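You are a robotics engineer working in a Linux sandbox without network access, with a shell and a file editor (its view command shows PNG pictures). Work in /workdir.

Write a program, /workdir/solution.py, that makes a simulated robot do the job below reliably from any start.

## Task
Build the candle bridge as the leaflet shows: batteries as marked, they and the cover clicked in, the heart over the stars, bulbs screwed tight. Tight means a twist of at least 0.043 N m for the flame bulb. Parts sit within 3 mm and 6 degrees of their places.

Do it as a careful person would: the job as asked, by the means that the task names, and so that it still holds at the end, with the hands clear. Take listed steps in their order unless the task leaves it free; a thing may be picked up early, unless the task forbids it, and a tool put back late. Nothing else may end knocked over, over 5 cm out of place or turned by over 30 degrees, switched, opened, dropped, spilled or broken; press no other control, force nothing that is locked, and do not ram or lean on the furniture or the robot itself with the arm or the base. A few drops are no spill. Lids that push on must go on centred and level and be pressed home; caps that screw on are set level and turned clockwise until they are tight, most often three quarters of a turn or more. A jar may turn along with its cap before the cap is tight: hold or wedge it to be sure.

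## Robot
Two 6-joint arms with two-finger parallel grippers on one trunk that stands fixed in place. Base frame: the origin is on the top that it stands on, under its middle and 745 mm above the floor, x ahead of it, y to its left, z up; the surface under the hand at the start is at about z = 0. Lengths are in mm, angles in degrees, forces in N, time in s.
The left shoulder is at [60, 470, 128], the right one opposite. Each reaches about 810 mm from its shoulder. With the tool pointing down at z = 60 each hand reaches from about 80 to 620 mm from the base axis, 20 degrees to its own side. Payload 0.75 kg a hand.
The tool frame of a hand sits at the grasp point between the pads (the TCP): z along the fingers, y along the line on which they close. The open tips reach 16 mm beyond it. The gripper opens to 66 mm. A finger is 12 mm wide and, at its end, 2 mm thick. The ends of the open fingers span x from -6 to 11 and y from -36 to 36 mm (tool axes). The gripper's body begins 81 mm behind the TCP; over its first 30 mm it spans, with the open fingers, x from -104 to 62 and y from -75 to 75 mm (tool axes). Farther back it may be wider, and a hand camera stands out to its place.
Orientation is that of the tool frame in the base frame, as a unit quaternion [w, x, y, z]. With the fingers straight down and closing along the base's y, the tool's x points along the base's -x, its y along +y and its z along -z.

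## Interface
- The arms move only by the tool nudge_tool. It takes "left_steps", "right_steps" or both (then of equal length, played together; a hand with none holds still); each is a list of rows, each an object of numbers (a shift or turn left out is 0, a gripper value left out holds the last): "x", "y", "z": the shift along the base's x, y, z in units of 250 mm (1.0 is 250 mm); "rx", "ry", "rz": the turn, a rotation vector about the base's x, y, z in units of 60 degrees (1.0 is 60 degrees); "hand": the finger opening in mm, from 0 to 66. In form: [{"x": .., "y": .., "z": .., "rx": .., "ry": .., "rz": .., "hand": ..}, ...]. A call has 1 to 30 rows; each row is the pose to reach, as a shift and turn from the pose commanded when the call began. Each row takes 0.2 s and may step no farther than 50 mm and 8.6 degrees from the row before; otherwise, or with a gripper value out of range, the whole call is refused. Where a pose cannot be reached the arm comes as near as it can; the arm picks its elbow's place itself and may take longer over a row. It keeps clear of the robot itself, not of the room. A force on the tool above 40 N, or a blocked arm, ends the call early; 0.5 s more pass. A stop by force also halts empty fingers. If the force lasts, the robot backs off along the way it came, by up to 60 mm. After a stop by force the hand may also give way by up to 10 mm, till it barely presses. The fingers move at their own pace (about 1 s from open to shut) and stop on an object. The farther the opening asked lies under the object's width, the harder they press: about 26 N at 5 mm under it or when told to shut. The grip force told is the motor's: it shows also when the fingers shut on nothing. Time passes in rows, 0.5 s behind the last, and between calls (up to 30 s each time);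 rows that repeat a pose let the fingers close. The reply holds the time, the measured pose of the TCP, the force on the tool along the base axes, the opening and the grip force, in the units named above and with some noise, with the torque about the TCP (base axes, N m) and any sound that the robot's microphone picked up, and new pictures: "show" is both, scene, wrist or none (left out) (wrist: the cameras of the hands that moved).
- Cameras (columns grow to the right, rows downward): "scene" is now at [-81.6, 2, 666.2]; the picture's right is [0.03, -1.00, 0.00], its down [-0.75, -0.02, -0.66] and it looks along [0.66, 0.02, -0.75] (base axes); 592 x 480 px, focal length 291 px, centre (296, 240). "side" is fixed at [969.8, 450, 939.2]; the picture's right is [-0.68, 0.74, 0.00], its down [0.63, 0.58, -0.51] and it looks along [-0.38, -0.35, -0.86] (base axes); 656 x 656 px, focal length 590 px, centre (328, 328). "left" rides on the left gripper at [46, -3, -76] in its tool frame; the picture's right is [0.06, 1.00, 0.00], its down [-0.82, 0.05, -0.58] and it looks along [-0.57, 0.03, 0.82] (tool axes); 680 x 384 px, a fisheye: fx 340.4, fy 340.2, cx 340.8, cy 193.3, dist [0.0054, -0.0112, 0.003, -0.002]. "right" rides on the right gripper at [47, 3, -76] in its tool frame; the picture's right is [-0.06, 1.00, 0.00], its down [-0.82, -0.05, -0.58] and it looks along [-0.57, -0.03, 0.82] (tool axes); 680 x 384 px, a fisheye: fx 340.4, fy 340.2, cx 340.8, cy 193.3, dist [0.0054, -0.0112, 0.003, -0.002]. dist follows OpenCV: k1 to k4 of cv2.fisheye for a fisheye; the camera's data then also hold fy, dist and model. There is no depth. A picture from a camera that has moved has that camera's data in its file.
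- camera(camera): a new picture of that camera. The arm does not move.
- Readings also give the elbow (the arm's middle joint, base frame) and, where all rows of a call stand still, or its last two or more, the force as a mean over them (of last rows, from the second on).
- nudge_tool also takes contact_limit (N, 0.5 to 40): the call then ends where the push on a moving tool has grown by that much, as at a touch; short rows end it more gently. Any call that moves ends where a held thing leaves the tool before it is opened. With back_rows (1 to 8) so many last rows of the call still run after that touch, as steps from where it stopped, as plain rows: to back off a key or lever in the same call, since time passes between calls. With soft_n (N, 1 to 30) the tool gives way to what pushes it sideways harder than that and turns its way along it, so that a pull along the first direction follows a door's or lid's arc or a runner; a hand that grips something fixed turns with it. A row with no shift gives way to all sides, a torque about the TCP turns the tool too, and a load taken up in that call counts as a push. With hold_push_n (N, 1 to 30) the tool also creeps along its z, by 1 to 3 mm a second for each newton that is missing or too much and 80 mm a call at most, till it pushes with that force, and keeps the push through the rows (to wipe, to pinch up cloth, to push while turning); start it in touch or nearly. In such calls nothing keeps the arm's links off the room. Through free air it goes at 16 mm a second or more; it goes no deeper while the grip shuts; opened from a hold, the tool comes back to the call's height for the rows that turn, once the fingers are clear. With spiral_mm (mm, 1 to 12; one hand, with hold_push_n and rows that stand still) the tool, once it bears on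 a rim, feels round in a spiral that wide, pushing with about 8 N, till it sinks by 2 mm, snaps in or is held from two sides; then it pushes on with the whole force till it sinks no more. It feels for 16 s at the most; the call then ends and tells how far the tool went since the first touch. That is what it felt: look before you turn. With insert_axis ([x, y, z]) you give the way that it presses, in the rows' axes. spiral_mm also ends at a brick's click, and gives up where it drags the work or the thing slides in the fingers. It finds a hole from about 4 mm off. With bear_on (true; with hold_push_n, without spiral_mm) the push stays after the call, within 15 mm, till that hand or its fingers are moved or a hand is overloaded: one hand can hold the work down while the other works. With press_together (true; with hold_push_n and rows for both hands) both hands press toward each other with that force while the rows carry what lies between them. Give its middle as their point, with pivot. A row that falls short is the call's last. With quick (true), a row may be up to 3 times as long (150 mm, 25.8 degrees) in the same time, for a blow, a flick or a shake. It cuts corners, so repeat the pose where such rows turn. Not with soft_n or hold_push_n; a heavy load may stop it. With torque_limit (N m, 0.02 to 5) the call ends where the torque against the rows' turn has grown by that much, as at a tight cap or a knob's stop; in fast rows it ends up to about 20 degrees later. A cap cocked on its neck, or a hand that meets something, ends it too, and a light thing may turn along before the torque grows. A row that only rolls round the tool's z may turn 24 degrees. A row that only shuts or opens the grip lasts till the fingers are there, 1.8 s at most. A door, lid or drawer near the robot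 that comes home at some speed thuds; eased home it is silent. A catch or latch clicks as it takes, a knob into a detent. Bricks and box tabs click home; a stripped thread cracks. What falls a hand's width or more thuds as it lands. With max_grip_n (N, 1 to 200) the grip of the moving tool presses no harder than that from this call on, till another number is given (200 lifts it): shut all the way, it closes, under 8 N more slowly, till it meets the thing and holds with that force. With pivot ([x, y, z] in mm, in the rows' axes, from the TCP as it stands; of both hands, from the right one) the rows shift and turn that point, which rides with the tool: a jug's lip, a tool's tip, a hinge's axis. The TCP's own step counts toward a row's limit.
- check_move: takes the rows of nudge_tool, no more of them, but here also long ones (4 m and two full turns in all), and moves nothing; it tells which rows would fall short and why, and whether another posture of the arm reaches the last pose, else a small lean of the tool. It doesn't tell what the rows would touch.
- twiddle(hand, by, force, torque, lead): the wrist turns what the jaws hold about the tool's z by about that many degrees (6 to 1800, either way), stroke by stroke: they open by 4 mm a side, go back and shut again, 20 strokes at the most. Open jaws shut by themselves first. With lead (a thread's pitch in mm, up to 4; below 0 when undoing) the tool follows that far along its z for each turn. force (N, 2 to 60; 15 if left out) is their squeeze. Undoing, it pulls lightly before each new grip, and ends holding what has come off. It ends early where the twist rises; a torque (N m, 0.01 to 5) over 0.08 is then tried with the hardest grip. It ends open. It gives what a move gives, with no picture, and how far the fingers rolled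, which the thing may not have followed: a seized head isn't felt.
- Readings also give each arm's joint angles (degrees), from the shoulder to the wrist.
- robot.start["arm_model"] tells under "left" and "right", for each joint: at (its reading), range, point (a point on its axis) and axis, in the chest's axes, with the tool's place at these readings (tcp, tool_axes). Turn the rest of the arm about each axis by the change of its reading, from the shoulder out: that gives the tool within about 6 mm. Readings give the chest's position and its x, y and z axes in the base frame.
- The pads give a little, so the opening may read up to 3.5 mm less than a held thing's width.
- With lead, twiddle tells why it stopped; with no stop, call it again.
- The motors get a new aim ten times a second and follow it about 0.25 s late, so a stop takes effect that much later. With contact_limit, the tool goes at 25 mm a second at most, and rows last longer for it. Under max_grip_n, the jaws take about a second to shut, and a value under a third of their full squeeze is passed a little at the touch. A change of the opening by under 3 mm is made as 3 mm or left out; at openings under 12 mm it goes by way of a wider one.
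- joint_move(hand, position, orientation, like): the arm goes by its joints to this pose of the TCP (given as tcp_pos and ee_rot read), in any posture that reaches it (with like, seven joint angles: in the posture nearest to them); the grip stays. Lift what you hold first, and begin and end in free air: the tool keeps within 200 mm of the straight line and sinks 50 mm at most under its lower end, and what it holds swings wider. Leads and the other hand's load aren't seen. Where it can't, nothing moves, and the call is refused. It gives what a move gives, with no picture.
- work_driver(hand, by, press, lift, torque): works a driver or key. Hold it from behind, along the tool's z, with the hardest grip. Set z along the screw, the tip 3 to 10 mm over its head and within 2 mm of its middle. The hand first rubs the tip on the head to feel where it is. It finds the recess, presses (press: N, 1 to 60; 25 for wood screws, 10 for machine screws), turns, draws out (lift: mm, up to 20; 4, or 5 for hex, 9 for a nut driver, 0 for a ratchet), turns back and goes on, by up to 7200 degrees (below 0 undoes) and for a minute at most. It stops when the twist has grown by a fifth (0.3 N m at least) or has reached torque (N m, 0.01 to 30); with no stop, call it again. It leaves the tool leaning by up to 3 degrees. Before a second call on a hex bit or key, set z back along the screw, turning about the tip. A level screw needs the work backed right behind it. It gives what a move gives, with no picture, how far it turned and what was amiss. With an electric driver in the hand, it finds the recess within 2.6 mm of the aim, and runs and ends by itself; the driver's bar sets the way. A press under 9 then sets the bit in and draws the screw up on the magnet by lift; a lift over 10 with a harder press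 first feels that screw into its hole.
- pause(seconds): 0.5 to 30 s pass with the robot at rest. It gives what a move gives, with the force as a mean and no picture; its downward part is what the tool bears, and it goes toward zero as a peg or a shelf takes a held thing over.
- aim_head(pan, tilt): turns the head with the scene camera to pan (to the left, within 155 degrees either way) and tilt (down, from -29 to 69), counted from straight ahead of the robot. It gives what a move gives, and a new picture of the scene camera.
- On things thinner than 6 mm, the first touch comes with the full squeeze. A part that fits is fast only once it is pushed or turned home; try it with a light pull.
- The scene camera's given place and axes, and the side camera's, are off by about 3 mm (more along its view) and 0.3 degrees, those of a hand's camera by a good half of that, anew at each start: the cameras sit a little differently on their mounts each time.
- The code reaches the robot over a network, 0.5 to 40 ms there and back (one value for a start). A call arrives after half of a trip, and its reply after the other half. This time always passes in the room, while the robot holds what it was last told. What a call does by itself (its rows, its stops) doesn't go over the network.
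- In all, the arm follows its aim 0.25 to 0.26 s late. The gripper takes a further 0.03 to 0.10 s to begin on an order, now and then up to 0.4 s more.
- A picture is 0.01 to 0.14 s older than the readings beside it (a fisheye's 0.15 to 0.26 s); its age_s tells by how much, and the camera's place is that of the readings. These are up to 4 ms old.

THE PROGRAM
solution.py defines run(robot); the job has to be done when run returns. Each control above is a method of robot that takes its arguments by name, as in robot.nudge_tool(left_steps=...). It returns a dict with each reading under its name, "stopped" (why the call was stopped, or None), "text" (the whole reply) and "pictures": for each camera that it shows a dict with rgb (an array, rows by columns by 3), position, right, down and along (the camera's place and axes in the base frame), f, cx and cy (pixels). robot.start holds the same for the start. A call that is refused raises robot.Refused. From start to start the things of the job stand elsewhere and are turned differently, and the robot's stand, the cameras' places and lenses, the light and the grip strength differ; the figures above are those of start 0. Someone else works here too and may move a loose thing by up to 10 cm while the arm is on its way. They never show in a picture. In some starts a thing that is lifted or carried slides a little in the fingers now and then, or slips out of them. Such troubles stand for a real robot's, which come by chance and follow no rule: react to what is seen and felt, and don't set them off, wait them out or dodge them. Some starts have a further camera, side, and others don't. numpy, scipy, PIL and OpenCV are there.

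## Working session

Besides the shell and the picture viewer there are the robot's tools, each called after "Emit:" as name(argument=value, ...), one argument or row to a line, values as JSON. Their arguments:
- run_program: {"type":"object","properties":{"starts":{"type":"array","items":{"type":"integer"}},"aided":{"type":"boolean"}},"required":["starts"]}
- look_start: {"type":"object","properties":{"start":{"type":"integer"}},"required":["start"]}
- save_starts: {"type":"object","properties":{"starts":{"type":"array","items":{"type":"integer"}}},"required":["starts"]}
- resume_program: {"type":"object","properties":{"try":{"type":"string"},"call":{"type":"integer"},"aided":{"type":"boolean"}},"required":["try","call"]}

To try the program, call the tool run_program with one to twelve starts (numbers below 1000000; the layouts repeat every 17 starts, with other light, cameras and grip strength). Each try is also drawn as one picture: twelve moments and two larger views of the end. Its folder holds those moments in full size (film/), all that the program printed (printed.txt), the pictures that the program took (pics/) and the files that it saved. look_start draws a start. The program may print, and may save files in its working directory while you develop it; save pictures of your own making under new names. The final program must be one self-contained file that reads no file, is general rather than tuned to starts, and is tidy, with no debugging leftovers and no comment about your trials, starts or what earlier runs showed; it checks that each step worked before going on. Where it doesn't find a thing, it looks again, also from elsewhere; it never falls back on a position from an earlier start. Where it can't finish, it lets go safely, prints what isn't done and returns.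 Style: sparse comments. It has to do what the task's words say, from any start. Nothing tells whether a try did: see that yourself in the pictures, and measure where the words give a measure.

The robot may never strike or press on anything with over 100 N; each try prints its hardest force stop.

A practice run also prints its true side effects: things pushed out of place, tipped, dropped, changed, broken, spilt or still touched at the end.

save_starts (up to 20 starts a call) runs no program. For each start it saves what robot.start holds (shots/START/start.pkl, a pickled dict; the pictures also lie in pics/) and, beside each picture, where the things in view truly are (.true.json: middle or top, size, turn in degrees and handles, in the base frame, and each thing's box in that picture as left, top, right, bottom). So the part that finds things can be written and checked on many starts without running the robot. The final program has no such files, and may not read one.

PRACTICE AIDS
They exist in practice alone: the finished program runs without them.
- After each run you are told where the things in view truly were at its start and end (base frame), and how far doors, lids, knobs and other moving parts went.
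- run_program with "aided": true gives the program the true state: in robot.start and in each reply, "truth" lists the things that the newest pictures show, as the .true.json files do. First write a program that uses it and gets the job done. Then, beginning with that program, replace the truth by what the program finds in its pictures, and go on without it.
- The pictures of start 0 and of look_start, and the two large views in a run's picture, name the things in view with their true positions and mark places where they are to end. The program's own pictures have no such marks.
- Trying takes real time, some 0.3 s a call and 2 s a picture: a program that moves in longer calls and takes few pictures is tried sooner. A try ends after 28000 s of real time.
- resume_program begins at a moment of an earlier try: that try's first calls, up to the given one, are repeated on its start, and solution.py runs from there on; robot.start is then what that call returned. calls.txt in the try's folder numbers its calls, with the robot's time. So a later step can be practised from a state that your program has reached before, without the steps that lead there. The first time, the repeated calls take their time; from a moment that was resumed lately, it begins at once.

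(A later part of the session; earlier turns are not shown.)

Emit:
run_program(
  starts=[1,2,3,4,5,6,8,9,10,11,12,13],
)

```text
start 1: the program ran to its end; ended at 858 s after 485 calls; force stops 0; side effects: none; picture: runs/032_start1/film.png
truly, at the start (base frame, mm): candle plinth middle [429.0, 76.0, 21.0], turned 103.0 degrees; stepped arch middle [487.0, -345.0, 101.0], turned -178.0 degrees; drip ring middle [598.0, 320.0, 10.0], turned 90.0 degrees; candle sleeve middle [598.0, 395.0, 37.0], turned 90.0 degrees; drip ring middle [534.0, 320.0, 10.0], turned 90.0 degrees; candle sleeve middle [534.0, 395.0, 37.0], turned 90.0 degrees; drip ring middle [470.0, 320.0, 10.0], turned 90.0 degrees; candle sleeve middle [470.0, 395.0, 37.0], turned 90.0 degrees; drip ring middle [406.0, 320.0, 10.0], turned 90.0 degrees; candle sleeve middle [406.0, 395.0, 37.0], turned 90.0 degrees; drip ring middle [342.0, 320.0, 10.0], turned 90.0 degrees; candle sleeve middle [342.0, 395.0, 37.0], turned 90.0 degrees; blue battery middle [597.0, -180.0, 17.0], turned 92.0 degrees; blue battery middle [527.0, -183.0, 17.0], turned 92.0 degrees; blue battery middle [457.0, -186.0, 17.0], turned 92.0 degrees; battery cover middle [484.0, -268.0, 15.0], turned -178.0 degrees
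truly, at the end (base frame, mm): candle plinth middle [324.0, 50.0, 21.0], turned 90.0 degrees; stepped arch middle [324.0, 50.0, 121.0], turned 90.0 degrees; drip ring middle [598.0, 320.0, 10.0], turned 90.0 degrees; candle sleeve middle [598.0, 395.0, 37.0], turned 90.0 degrees; drip ring middle [534.0, 320.0, 10.0], turned 90.0 degrees; candle sleeve middle [534.0, 395.0, 37.0], turned 90.0 degrees; drip ring middle [470.0, 320.0, 10.0], turned 90.0 degrees; candle sleeve middle [470.0, 395.0, 37.0], turned 90.0 degrees; drip ring middle [406.0, 320.0, 10.0], turned 90.0 degrees; candle sleeve middle [406.0, 395.0, 37.0], turned 90.0 degrees; drip ring middle [342.0, 320.0, 10.0], turned 90.0 degrees; candle sleeve middle [342.0, 395.0, 37.0], turned 90.0 degrees; blue battery middle [324.0, 111.0, 21.0], turned 90.0 degrees; blue battery middle [324.0, 50.0, 21.0], turned 90.0 degrees; blue battery middle [324.0, -11.0, 21.0], turned 90.0 degrees; battery cover middle [324.0, 50.0, 48.0], turned 90.0 degrees
5 ok; []

start 2: the program ran to its end; ended at 684 s after 381 calls; force stops 0; side effects: none; picture: runs/032_start2/film.png
truly, at the start (base frame, mm): candle plinth middle [479.0, 62.0, 21.0], turned 93.0 degrees; stepped arch middle [478.0, -337.0, 101.0], turned -180.0 degrees; drip ring middle [598.0, 320.0, 10.0], turned 90.0 degrees; candle sleeve middle [598.0, 395.0, 37.0], turned 90.0 degrees; drip ring middle [534.0, 320.0, 10.0], turned 90.0 degrees; candle sleeve middle [534.0, 395.0, 37.0], turned 90.0 degrees; drip ring middle [470.0, 320.0, 10.0], turned 90.0 degrees; candle sleeve middle [470.0, 395.0, 37.0], turned 90.0 degrees; drip ring middle [406.0, 320.0, 10.0], turned 90.0 degrees; candle sleeve middle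 [406.0, 395.0, 37.0], turned 90.0 degrees; drip ring middle [342.0, 320.0, 10.0], turned 90.0 degrees; candle sleeve middle [342.0, 395.0, 37.0], turned 90.0 degrees; blue battery middle [594.0, -177.0, 17.0], turned 90.0 degrees; blue battery middle [524.0, -177.0, 17.0], turned 90.0 degrees; blue battery middle [454.0, -177.0, 17.0], turned 90.0 degrees; battery cover middle [478.0, -260.0, 15.0], turned -180.0 degrees
truly, at the end (base frame, mm): candle plinth middle [328.0, 52.0, 21.0], turned 89.0 degrees; stepped arch middle [328.0, 52.0, 121.0], turned 89.0 degrees; drip ring middle [598.0, 320.0, 10.0], turned 90.0 degrees; candle sleeve middle [598.0, 395.0, 37.0], turned 90.0 degrees; drip ring middle [534.0, 320.0, 10.0], turned 90.0 degrees; candle sleeve middle [534.0, 395.0, 37.0], turned 90.0 degrees; drip ring middle [470.0, 320.0, 10.0], turned 90.0 degrees; candle sleeve middle [470.0, 395.0, 37.0], turned 90.0 degrees; drip ring middle [406.0, 320.0, 10.0], turned 90.0 degrees; candle sleeve middle [406.0, 395.0, 37.0], turned 90.0 degrees; drip ring middle [342.0, 320.0, 10.0], turned 90.0 degrees; candle sleeve middle [342.0, 395.0, 37.0], turned 90.0 degrees; blue battery middle [329.0, 113.0, 21.0], turned 89.0 degrees; blue battery middle [328.0, 52.0, 21.0], turned 89.0 degrees; blue battery middle [326.0, -9.0, 21.0], turned 89.0 degrees; battery cover middle [414.0, -147.0, 24.0], turned 119.0 degrees
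4 ok; ['cover(2, 0.5) LOST']

start 3: the program ran to its end; ended at 604 s after 378 calls; force stops 0; side effects: none; picture: runs/032_start3/film.png
truly, at the start (base frame, mm): candle plinth middle [484.0, 70.0, 21.0], turned 92.0 degrees; stepped arch middle [477.0, -339.0, 101.0], turned -178.0 degrees; drip ring middle [613.0, 328.0, 10.0], turned 91.0 degrees; candle sleeve middle [611.0, 403.0, 37.0], turned 91.0 degrees; drip ring middle [549.0, 327.0, 10.0], turned 91.0 degrees; candle sleeve middle [547.0, 402.0, 37.0], turned 91.0 degrees; drip ring middle [485.0, 326.0, 10.0], turned 91.0 degrees; candle sleeve middle [483.0, 400.0, 37.0], turned 91.0 degrees; drip ring middle [421.0, 324.0, 10.0], turned 91.0 degrees; candle sleeve middle [419.0, 399.0, 37.0], turned 91.0 degrees; drip ring middle [357.0, 323.0, 10.0], turned 91.0 degrees; candle sleeve middle [355.0, 398.0, 37.0], turned 91.0 degrees; blue battery middle [587.0, -174.0, 17.0], turned 92.0 degrees; blue battery middle [517.0, -177.0, 17.0], turned 92.0 degrees; blue battery middle [447.0, -180.0, 17.0], turned 92.0 degrees; battery cover middle [474.0, -262.0, 15.0], turned -178.0 degrees
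truly, at the end (base frame, mm): candle plinth middle [318.0, 63.0, 21.0], turned 87.0 degrees; stepped arch middle [317.0, 62.0, 121.0], turned 87.0 degrees; drip ring middle [613.0, 328.0, 10.0], turned 91.0 degrees; candle sleeve middle [611.0, 403.0, 37.0], turned 91.0 degrees; drip ring middle [549.0, 327.0, 10.0], turned 91.0 degrees; candle sleeve middle [547.0, 402.0, 37.0], turned 91.0 degrees; drip ring middle [485.0, 326.0, 10.0], turned 91.0 degrees; candle sleeve middle [483.0, 400.0, 37.0], turned 91.0 degrees; drip ring middle [421.0, 324.0, 10.0], turned 91.0 degrees; candle sleeve middle [419.0, 399.0, 37.0], turned 91.0 degrees; drip ring middle [357.0, 323.0, 10.0], turned 91.0 degrees; candle sleeve middle [355.0, 398.0, 37.0], turned 91.0 degrees; blue battery middle [321.0, 124.0, 22.0], turned 87.0 degrees; blue battery middle [318.0, 63.0, 21.0], turned 87.0 degrees; blue battery middle [314.0, 2.0, 21.0], turned 87.0 degrees; battery cover middle [318.0, 63.0, 48.0], turned 87.0 degrees
5 ok; []

start 4: the program ran to its end; ended at 1549 s after 863 calls; force stops 4, the hardest at 44 N; side effects: none; picture: runs/032_start4/film.png
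truly, at the start (base frame, mm): candle plinth middle [507.0, 51.0, 21.0], turned 110.0 degrees; stepped arch middle [483.0, -353.0, 101.0], turned -177.0 degrees; drip ring middle [601.0, 304.0, 10.0], turned 89.0 degrees; candle sleeve middle [602.0, 379.0, 37.0], turned 89.0 degrees; drip ring middle [537.0, 305.0, 10.0], turned 89.0 degrees; candle sleeve middle [538.0, 380.0, 37.0], turned 89.0 degrees; drip ring middle [473.0, 307.0, 10.0], turned 89.0 degrees; candle sleeve middle [474.0, 382.0, 37.0], turned 89.0 degrees; drip ring middle [409.0, 308.0, 10.0], turned 89.0 degrees; candle sleeve middle [410.0, 383.0, 37.0], turned 89.0 degrees; drip ring middle [345.0, 309.0, 10.0], turned 89.0 degrees; candle sleeve middle [346.0, 384.0, 37.0], turned 89.0 degrees; blue battery middle [591.0, -187.0, 17.0], turned 93.0 degrees; blue battery middle [521.0, -191.0, 17.0], turned 93.0 degrees; blue battery middle [451.0, -194.0, 17.0], turned 93.0 degrees; battery cover middle [479.0, -276.0, 15.0], turned -177.0 degrees
truly, at the end (base frame, mm): candle plinth middle [327.0, 59.0, 21.0], turned 85.0 degrees; stepped arch middle [527.0, -432.0, 20.0], turned -178.0 degrees; drip ring middle [601.0, 304.0, 10.0], turned 89.0 degrees; candle sleeve middle [602.0, 379.0, 37.0], turned 89.0 degrees; drip ring middle [537.0, 305.0, 10.0], turned 89.0 degrees; candle sleeve middle [538.0, 380.0, 37.0], turned 89.0 degrees; drip ring middle [473.0, 307.0, 10.0], turned 89.0 degrees; candle sleeve middle [474.0, 382.0, 37.0], turned 89.0 degrees; drip ring middle [409.0, 308.0, 10.0], turned 89.0 degrees; candle sleeve middle [410.0, 383.0, 37.0], turned 89.0 degrees; drip ring middle [345.0, 309.0, 10.0], turned 89.0 degrees; candle sleeve middle [346.0, 384.0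, 37.0], turned 89.0 degrees; blue battery middle [333.0, 120.0, 21.0], turned 84.0 degrees; blue battery middle [327.0, 59.0, 21.0], turned 85.0 degrees; blue battery middle [322.0, -1.0, 29.0], turned -26.0 degrees; battery cover middle [551.0, -318.0, 30.0], turned 180.0 degrees
clearing the hands: the right arm was stopped on its way
clearing the hands: the right arm was stopped on its way
2 ok; ['battery 1(2, 0.8) LOST', 'cover(2, 0.8) LOST', 'heart LOST']

start 5: the program ran to its end; ended at 632 s after 385 calls; force stops 0; side effects: none; picture: runs/032_start5/film.png
truly, at the start (base frame, mm): candle plinth middle [449.0, 59.0, 21.0], turned 79.0 degrees; stepped arch middle [491.0, -349.0, 101.0], turned -177.0 degrees; drip ring middle [611.0, 314.0, 10.0], turned 89.0 degrees; candle sleeve middle [613.0, 389.0, 37.0], turned 89.0 degrees; drip ring middle [547.0, 316.0, 10.0], turned 89.0 degrees; candle sleeve middle [549.0, 391.0, 37.0], turned 89.0 degrees; drip ring middle [483.0, 317.0, 10.0], turned 89.0 degrees; candle sleeve middle [485.0, 392.0, 37.0], turned 89.0 degrees; drip ring middle [419.0, 319.0, 10.0], turned 89.0 degrees; candle sleeve middle [421.0, 394.0, 37.0], turned 89.0 degrees; drip ring middle [355.0, 321.0, 10.0], turned 89.0 degrees; candle sleeve middle [357.0, 396.0, 37.0], turned 89.0 degrees; blue battery middle [597.0, -182.0, 17.0], turned 93.0 degrees; blue battery middle [527.0, -186.0, 17.0], turned 93.0 degrees; blue battery middle [457.0, -190.0, 17.0], turned 93.0 degrees; battery cover middle [486.0, -272.0, 15.0], turned -177.0 degrees
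truly, at the end (base frame, mm): candle plinth middle [319.0, 50.0, 21.0], turned 87.0 degrees; stepped arch middle [318.0, 49.0, 121.0], turned 87.0 degrees; drip ring middle [611.0, 314.0, 10.0], turned 89.0 degrees; candle sleeve middle [613.0, 389.0, 37.0], turned 89.0 degrees; drip ring middle [547.0, 316.0, 10.0], turned 89.0 degrees; candle sleeve middle [549.0, 391.0, 37.0], turned 89.0 degrees; drip ring middle [483.0, 317.0, 10.0], turned 89.0 degrees; candle sleeve middle [485.0, 392.0, 37.0], turned 89.0 degrees; drip ring middle [419.0, 319.0, 10.0], turned 89.0 degrees; candle sleeve middle [421.0, 394.0, 37.0], turned 89.0 degrees; drip ring middle [355.0, 321.0, 10.0], turned 89.0 degrees; candle sleeve middle [357.0, 396.0, 37.0], turned 89.0 degrees; blue battery middle [322.0, 110.0, 21.0], turned 87.0 degrees; blue battery middle [319.0, 50.0, 21.0], turned 87.0 degrees; blue battery middle [315.0, -11.0, 21.0], turned 87.0 degrees; battery cover middle [319.0, 50.0, 48.0], turned 87.0 degrees
5 ok; []

start 6: the program ran to its end; ended at 873 s after 506 calls; force stops 0; side effects: bridge cell3 on the floor; picture: runs/032_start6/film.png
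truly, at the start (base frame, mm): candle plinth middle [491.0, 79.0, 21.0], turned 98.0 degrees; stepped arch middle [484.0, -327.0, 101.0], turned 179.0 degrees; drip ring middle [603.0, 321.0, 10.0], turned 89.0 degrees; candle sleeve middle [603.0, 396.0, 37.0], turned 89.0 degrees; drip ring middle [539.0, 322.0, 10.0], turned 89.0 degrees; candle sleeve middle [539.0, 397.0, 37.0], turned 89.0 degrees; drip ring middle [475.0, 323.0, 10.0], turned 89.0 degrees; candle sleeve middle [475.0, 398.0, 37.0], turned 89.0 degrees; drip ring middle [411.0, 324.0, 10.0], turned 89.0 degrees; candle sleeve middle [411.0, 399.0, 37.0], turned 89.0 degrees; drip ring middle [347.0, 324.0, 10.0], turned 89.0 degrees; candle sleeve middle [347.0, 399.0, 37.0], turned 89.0 degrees; blue battery middle [603.0, -169.0, 17.0], turned 89.0 degrees; blue battery middle [533.0, -168.0, 17.0], turned 89.0 degrees; blue battery middle [463.0, -167.0, 17.0], turned 89.0 degrees; battery cover middle [486.0, -250.0, 15.0], turned 179.0 degrees
truly, at the end (base frame, mm): candle plinth middle [317.0, 65.0, 21.0], turned 93.0 degrees; stepped arch middle [317.0, 64.0, 121.0], turned 93.0 degrees; drip ring middle [603.0, 321.0, 10.0], turned 89.0 degrees; candle sleeve middle [603.0, 396.0, 37.0], turned 89.0 degrees; drip ring middle [539.0, 322.0, 10.0], turned 89.0 degrees; candle sleeve middle [539.0, 397.0, 37.0], turned 89.0 degrees; drip ring middle [475.0, 323.0, 10.0], turned 89.0 degrees; candle sleeve middle [475.0, 398.0, 37.0], turned 89.0 degrees; drip ring middle [411.0, 324.0, 10.0], turned 89.0 degrees; candle sleeve middle [411.0, 399.0, 37.0], turned 89.0 degrees; drip ring middle [347.0, 324.0, 10.0], turned 89.0 degrees; candle sleeve middle [347.0, 399.0, 37.0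], turned 89.0 degrees; blue battery middle [314.0, 126.0, 21.0], turned 92.0 degrees; blue battery middle [320.0, 4.0, 22.0], turned 93.0 degrees; blue battery middle [838.0, -58.0, -732.0], turned -53.0 degrees; battery cover middle [317.0, 65.0, 48.0], turned 93.0 degrees
4 ok; ['battery 2(2, 0.5) LOST']

start 8: the program ran to its end; ended at 1070 s after 569 calls; force stops 0; side effects: none; picture: runs/032_start8/film.png
truly, at the start (base frame, mm): candle plinth middle [436.0, 68.0, 21.0], turned 85.0 degrees; stepped arch middle [480.0, -335.0, 101.0], turned 178.0 degrees; drip ring middle [602.0, 313.0, 10.0], turned 87.0 degrees; candle sleeve middle [605.0, 387.0, 37.0], turned 87.0 degrees; drip ring middle [538.0, 315.0, 10.0], turned 87.0 degrees; candle sleeve middle [541.0, 390.0, 37.0], turned 87.0 degrees; drip ring middle [474.0, 318.0, 10.0], turned 87.0 degrees; candle sleeve middle [477.0, 393.0, 37.0], turned 87.0 degrees; drip ring middle [410.0, 321.0, 10.0], turned 87.0 degrees; candle sleeve middle [413.0, 396.0, 37.0], turned 87.0 degrees; drip ring middle [346.0, 324.0, 10.0], turned 87.0 degrees; candle sleeve middle [349.0, 399.0, 37.0], turned 87.0 degrees; blue battery middle [601.0, -178.0, 17.0], turned 88.0 degrees; blue battery middle [531.0, -176.0, 17.0], turned 88.0 degrees; blue battery middle [461.0, -174.0, 17.0], turned 88.0 degrees; battery cover middle [482.0, -258.0, 15.0], turned 178.0 degrees
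truly, at the end (base frame, mm): candle plinth middle [299.0, 60.0, 21.0], turned 89.0 degrees; stepped arch middle [514.0, -212.0, 22.0], turned 177.0 degrees; drip ring middle [602.0, 313.0, 10.0], turned 87.0 degrees; candle sleeve middle [605.0, 387.0, 37.0], turned 87.0 degrees; drip ring middle [538.0, 315.0, 10.0], turned 87.0 degrees; candle sleeve middle [541.0, 390.0, 37.0], turned 87.0 degrees; drip ring middle [474.0, 318.0, 10.0], turned 87.0 degrees; candle sleeve middle [477.0, 393.0, 37.0], turned 87.0 degrees; drip ring middle [410.0, 321.0, 10.0], turned 87.0 degrees; candle sleeve middle [413.0, 396.0, 37.0], turned 87.0 degrees; drip ring middle [346.0, 324.0, 10.0], turned 87.0 degrees; candle sleeve middle [349.0, 399.0, 37.0], turned 87.0 degrees; blue battery middle [301.0, 121.0, 22.0], turned 88.0 degrees; blue battery middle [299.0, 60.0, 21.0], turned 89.0 degrees; blue battery middle [298.0, -1.0, 21.0], turned 89.0 degrees; battery cover middle [299.0, 60.0, 48.0], turned 89.0 degrees
4 ok; ['arch(2, 0.2) LOST']

start 9: the program ran to its end; ended at 1123 s after 661 calls; force stops 2, the hardest at 40 N; side effects: none; picture: runs/032_start9/film.png
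truly, at the start (base frame, mm): candle plinth middle [502.0, 78.0, 21.0], turned 85.0 degrees; stepped arch middle [464.0, -334.0, 101.0], turned 178.0 degrees; drip ring middle [602.0, 336.0, 10.0], turned 92.0 degrees; candle sleeve middle [599.0, 411.0, 37.0], turned 92.0 degrees; drip ring middle [538.0, 333.0, 10.0], turned 92.0 degrees; candle sleeve middle [535.0, 408.0, 37.0], turned 92.0 degrees; drip ring middle [474.0, 331.0, 10.0], turned 92.0 degrees; candle sleeve middle [471.0, 406.0, 37.0], turned 92.0 degrees; drip ring middle [410.0, 328.0, 10.0], turned 92.0 degrees; candle sleeve middle [407.0, 403.0, 37.0], turned 92.0 degrees; drip ring middle [346.0, 326.0, 10.0], turned 92.0 degrees; candle sleeve middle [343.0, 401.0, 37.0], turned 92.0 degrees; blue battery middle [586.0, -179.0, 17.0], turned 88.0 degrees; blue battery middle [516.0, -176.0, 17.0], turned 88.0 degrees; blue battery middle [446.0, -173.0, 17.0], turned 88.0 degrees; battery cover middle [467.0, -257.0, 15.0], turned 178.0 degrees
truly, at the end (base frame, mm): candle plinth middle [291.0, 82.0, 21.0], turned 93.0 degrees; stepped arch middle [291.0, 82.0, 121.0], turned 93.0 degrees; drip ring middle [602.0, 336.0, 10.0], turned 92.0 degrees; candle sleeve middle [599.0, 411.0, 37.0], turned 92.0 degrees; drip ring middle [538.0, 333.0, 10.0], turned 92.0 degrees; candle sleeve middle [535.0, 408.0, 37.0], turned 92.0 degrees; drip ring middle [474.0, 331.0, 10.0], turned 92.0 degrees; candle sleeve middle [471.0, 406.0, 37.0], turned 92.0 degrees; drip ring middle [410.0, 328.0, 10.0], turned 92.0 degrees; candle sleeve middle [407.0, 403.0, 37.0], turned 92.0 degrees; drip ring middle [346.0, 326.0, 10.0], turned 92.0 degrees; candle sleeve middle [343.0, 401.0, 37.0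], turned 92.0 degrees; blue battery middle [284.0, 143.0, 27.0], turned 56.0 degrees; blue battery middle [515.0, -165.0, 17.0], turned 88.0 degrees; blue battery middle [293.0, 21.0, 22.0], turned 93.0 degrees; battery cover middle [475.0, -276.0, 15.0], turned -178.0 degrees
2 ok; ['battery 2(2, 0.2) LOST', 'battery 3(3, 0.9) LOST', 'cover(2, 0.2) LOST']

start 10: the program ran to its end; ended at 876 s after 488 calls; force stops 0; side effects: bridge cell2 on the floor; picture: runs/032_start10/film.png
truly, at the start (base frame, mm): candle plinth middle [423.0, 65.0, 21.0], turned 83.0 degrees; stepped arch middle [474.0, -346.0, 101.0], turned -178.0 degrees; drip ring middle [614.0, 331.0, 10.0], turned 94.0 degrees; candle sleeve middle [609.0, 406.0, 37.0], turned 94.0 degrees; drip ring middle [551.0, 326.0, 10.0], turned 94.0 degrees; candle sleeve middle [545.0, 401.0, 37.0], turned 94.0 degrees; drip ring middle [487.0, 321.0, 10.0], turned 94.0 degrees; candle sleeve middle [481.0, 396.0, 37.0], turned 94.0 degrees; drip ring middle [423.0, 317.0, 10.0], turned 94.0 degrees; candle sleeve middle [417.0, 391.0, 37.0], turned 94.0 degrees; drip ring middle [359.0, 312.0, 10.0], turned 94.0 degrees; candle sleeve middle [354.0, 387.0, 37.0], turned 94.0 degrees; blue battery middle [585.0, -182.0, 17.0], turned 92.0 degrees; blue battery middle [515.0, -184.0, 17.0], turned 92.0 degrees; blue battery middle [445.0, -187.0, 17.0], turned 92.0 degrees; battery cover middle [471.0, -269.0, 15.0], turned -178.0 degrees
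truly, at the end (base frame, mm): candle plinth middle [310.0, 53.0, 21.0], turned 88.0 degrees; stepped arch middle [310.0, 54.0, 121.0], turned 88.0 degrees; drip ring middle [614.0, 331.0, 10.0], turned 94.0 degrees; candle sleeve middle [609.0, 406.0, 37.0], turned 94.0 degrees; drip ring middle [551.0, 326.0, 10.0], turned 94.0 degrees; candle sleeve middle [545.0, 401.0, 37.0], turned 94.0 degrees; drip ring middle [487.0, 321.0, 10.0], turned 94.0 degrees; candle sleeve middle [481.0, 396.0, 37.0], turned 94.0 degrees; drip ring middle [423.0, 317.0, 10.0], turned 94.0 degrees; candle sleeve middle [417.0, 391.0, 37.0], turned 94.0 degrees; drip ring middle [359.0, 312.0, 10.0], turned 94.0 degrees; candle sleeve middle [354.0, 387.0, 37.0], turned 94.0 degrees; blue battery middle [312.0, 114.0, 21.0], turned 89.0 degrees; blue battery middle [573.0, 126.0, -732.0], turned -22.0 degrees; blue battery middle [308.0, -8.0, 21.0], turned 89.0 degrees; battery cover middle [310.0, 53.0, 48.0], turned 88.0 degrees
4 ok; ['battery 2(2, 0.8) LOST']

start 11: the program ran to its end; ended at 647 s after 357 calls; force stops 0; side effects: none; picture: runs/032_start11/film.png
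truly, at the start (base frame, mm): candle plinth middle [516.0, 80.0, 21.0], turned 92.0 degrees; stepped arch middle [470.0, -340.0, 101.0], turned -180.0 degrees; drip ring middle [606.0, 336.0, 10.0], turned 92.0 degrees; candle sleeve middle [604.0, 411.0, 37.0], turned 92.0 degrees; drip ring middle [542.0, 334.0, 10.0], turned 92.0 degrees; candle sleeve middle [540.0, 409.0, 37.0], turned 92.0 degrees; drip ring middle [478.0, 332.0, 10.0], turned 92.0 degrees; candle sleeve middle [476.0, 407.0, 37.0], turned 92.0 degrees; drip ring middle [414.0, 330.0, 10.0], turned 92.0 degrees; candle sleeve middle [412.0, 405.0, 37.0], turned 92.0 degrees; drip ring middle [350.0, 328.0, 10.0], turned 92.0 degrees; candle sleeve middle [348.0, 403.0, 37.0], turned 92.0 degrees; blue battery middle [586.0, -180.0, 17.0], turned 90.0 degrees; blue battery middle [516.0, -180.0, 17.0], turned 90.0 degrees; blue battery middle [446.0, -180.0, 17.0], turned 90.0 degrees; battery cover middle [470.0, -263.0, 15.0], turned -180.0 degrees
truly, at the end (base frame, mm): candle plinth middle [313.0, 61.0, 21.0], turned 92.0 degrees; stepped arch middle [314.0, 61.0, 121.0], turned 92.0 degrees; drip ring middle [606.0, 336.0, 10.0], turned 92.0 degrees; candle sleeve middle [604.0, 411.0, 37.0], turned 92.0 degrees; drip ring middle [542.0, 334.0, 10.0], turned 92.0 degrees; candle sleeve middle [540.0, 409.0, 37.0], turned 92.0 degrees; drip ring middle [478.0, 332.0, 10.0], turned 92.0 degrees; candle sleeve middle [476.0, 407.0, 37.0], turned 92.0 degrees; drip ring middle [414.0, 330.0, 10.0], turned 92.0 degrees; candle sleeve middle [412.0, 405.0, 37.0], turned 92.0 degrees; drip ring middle [350.0, 328.0, 10.0], turned 92.0 degrees; candle sleeve middle [348.0, 403.0, 37.0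], turned 92.0 degrees; blue battery middle [594.0, 261.0, 13.0], turned 141.0 degrees; blue battery middle [313.0, 61.0, 21.0], turned 92.0 degrees; blue battery middle [315.0, 0.0, 22.0], turned 92.0 degrees; battery cover middle [313.0, 61.0, 49.0], turned 92.0 degrees
3 ok; ['battery 3(2, 0.8) LOST', 'cover(3, 0.9) LOST']

start 12: the program ran to its end; ended at 778 s after 449 calls; force stops 0; side effects: none; picture: runs/032_start12/film.png
truly, at the start (base frame, mm): candle plinth middle [462.0, 80.0, 21.0], turned 83.0 degrees; stepped arch middle [488.0, -335.0, 101.0], turned 178.0 degrees; drip ring middle [596.0, 325.0, 10.0], turned 89.0 degrees; candle sleeve middle [598.0, 400.0, 37.0], turned 89.0 degrees; drip ring middle [532.0, 326.0, 10.0], turned 89.0 degrees; candle sleeve middle [534.0, 401.0, 37.0], turned 89.0 degrees; drip ring middle [468.0, 327.0, 10.0], turned 89.0 degrees; candle sleeve middle [470.0, 402.0, 37.0], turned 89.0 degrees; drip ring middle [404.0, 329.0, 10.0], turned 89.0 degrees; candle sleeve middle [406.0, 404.0, 37.0], turned 89.0 degrees; drip ring middle [340.0, 330.0, 10.0], turned 89.0 degrees; candle sleeve middle [342.0, 405.0, 37.0], turned 89.0 degrees; blue battery middle [609.0, -179.0, 17.0], turned 88.0 degrees; blue battery middle [539.0, -177.0, 17.0], turned 88.0 degrees; blue battery middle [469.0, -175.0, 17.0], turned 88.0 degrees; battery cover middle [490.0, -259.0, 15.0], turned 178.0 degrees
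truly, at the end (base frame, mm): candle plinth middle [327.0, 61.0, 21.0], turned 92.0 degrees; stepped arch middle [327.0, 60.0, 121.0], turned 92.0 degrees; drip ring middle [596.0, 325.0, 10.0], turned 89.0 degrees; candle sleeve middle [598.0, 400.0, 37.0], turned 89.0 degrees; drip ring middle [532.0, 326.0, 10.0], turned 89.0 degrees; candle sleeve middle [534.0, 401.0, 37.0], turned 89.0 degrees; drip ring middle [468.0, 327.0, 10.0], turned 89.0 degrees; candle sleeve middle [470.0, 402.0, 37.0], turned 89.0 degrees; drip ring middle [404.0, 329.0, 10.0], turned 89.0 degrees; candle sleeve middle [406.0, 404.0, 37.0], turned 89.0 degrees; drip ring middle [340.0, 330.0, 10.0], turned 89.0 degrees; candle sleeve middle [342.0, 405.0, 37.0], turned 89.0 degrees; blue battery middle [325.0, 122.0, 21.0], turned 92.0 degrees; blue battery middle [327.0, 61.0, 21.0], turned 91.0 degrees; blue battery middle [329.0, 0.0, 21.0], turned 92.0 degrees; battery cover middle [327.0, 61.0, 48.0], turned 91.0 degrees
5 ok; []

start 13: the program ran to its end; ended at 723 s after 415 calls; force stops 0; side effects: none; picture: runs/032_start13/film.png
truly, at the start (base frame, mm): candle plinth middle [470.0, 70.0, 21.0], turned 90.0 degrees; stepped arch middle [493.0, -326.0, 101.0], turned -180.0 degrees; drip ring middle [614.0, 314.0, 10.0], turned 91.0 degrees; candle sleeve middle [612.0, 389.0, 37.0], turned 91.0 degrees; drip ring middle [550.0, 313.0, 10.0], turned 91.0 degrees; candle sleeve middle [548.0, 388.0, 37.0], turned 91.0 degrees; drip ring middle [486.0, 311.0, 10.0], turned 91.0 degrees; candle sleeve middle [484.0, 386.0, 37.0], turned 91.0 degrees; drip ring middle [422.0, 309.0, 10.0], turned 91.0 degrees; candle sleeve middle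 [420.0, 384.0, 37.0], turned 91.0 degrees; drip ring middle [358.0, 308.0, 10.0], turned 91.0 degrees; candle sleeve middle [356.0, 383.0, 37.0], turned 91.0 degrees; blue battery middle [608.0, -165.0, 17.0], turned 90.0 degrees; blue battery middle [538.0, -166.0, 17.0], turned 90.0 degrees; blue battery middle [468.0, -166.0, 17.0], turned 90.0 degrees; battery cover middle [492.0, -249.0, 15.0], turned -180.0 degrees
truly, at the end (base frame, mm): candle plinth middle [309.0, 57.0, 21.0], turned 90.0 degrees; stepped arch middle [309.0, 57.0, 121.0], turned 90.0 degrees; drip ring middle [614.0, 314.0, 10.0], turned 91.0 degrees; candle sleeve middle [612.0, 389.0, 37.0], turned 91.0 degrees; drip ring middle [550.0, 313.0, 10.0], turned 91.0 degrees; candle sleeve middle [548.0, 388.0, 37.0], turned 91.0 degrees; drip ring middle [486.0, 311.0, 10.0], turned 91.0 degrees; candle sleeve middle [484.0, 386.0, 37.0], turned 91.0 degrees; drip ring middle [422.0, 309.0, 10.0], turned 91.0 degrees; candle sleeve middle [420.0, 384.0, 37.0], turned 91.0 degrees; drip ring middle [358.0, 308.0, 10.0], turned 91.0 degrees; candle sleeve middle [356.0, 383.0, 37.0], turned 91.0 degrees; blue battery middle [309.0, 118.0, 21.0], turned 90.0 degrees; blue battery middle [309.0, 57.0, 21.0], turned 90.0 degrees; blue battery middle [309.0, -4.0, 21.0], turned 91.0 degrees; battery cover middle [309.0, 57.0, 48.0], turned 90.0 degrees
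5 ok; []
```

```bash
cd /workdir; ls; ls src old dev; wc -l src/*
```

```text
__pycache__
dev
old
pics
runs
shots
solution.py
src
start0
tmp
dev:
build.sh
bulbs.py
devlib.py
ed.py
fr.py
go.sh
leaf.py
lg.py
logger.py
m4.py
m5.py
mock.py
mont.py
n.sh
replay.py
stats.py
sum.py
sum2.py
tools.py
top.py
vis0.py

old:
dev_ctx5
src_031
src_ctx4
src_ctx6
src_ctx7

src:
10_geom.py
20_shapes.py
30_view.py
35_find.py
40_arm.py
45_bench.py
50_job.py
60_steps.py
  123 src/10_geom.py
  283 src/20_shapes.py
  204 src/30_view.py
   61 src/35_find.py
  308 src/40_arm.py
  157 src/45_bench.py
  247 src/50_job.py
  597 src/60_steps.py
 1980 total
```

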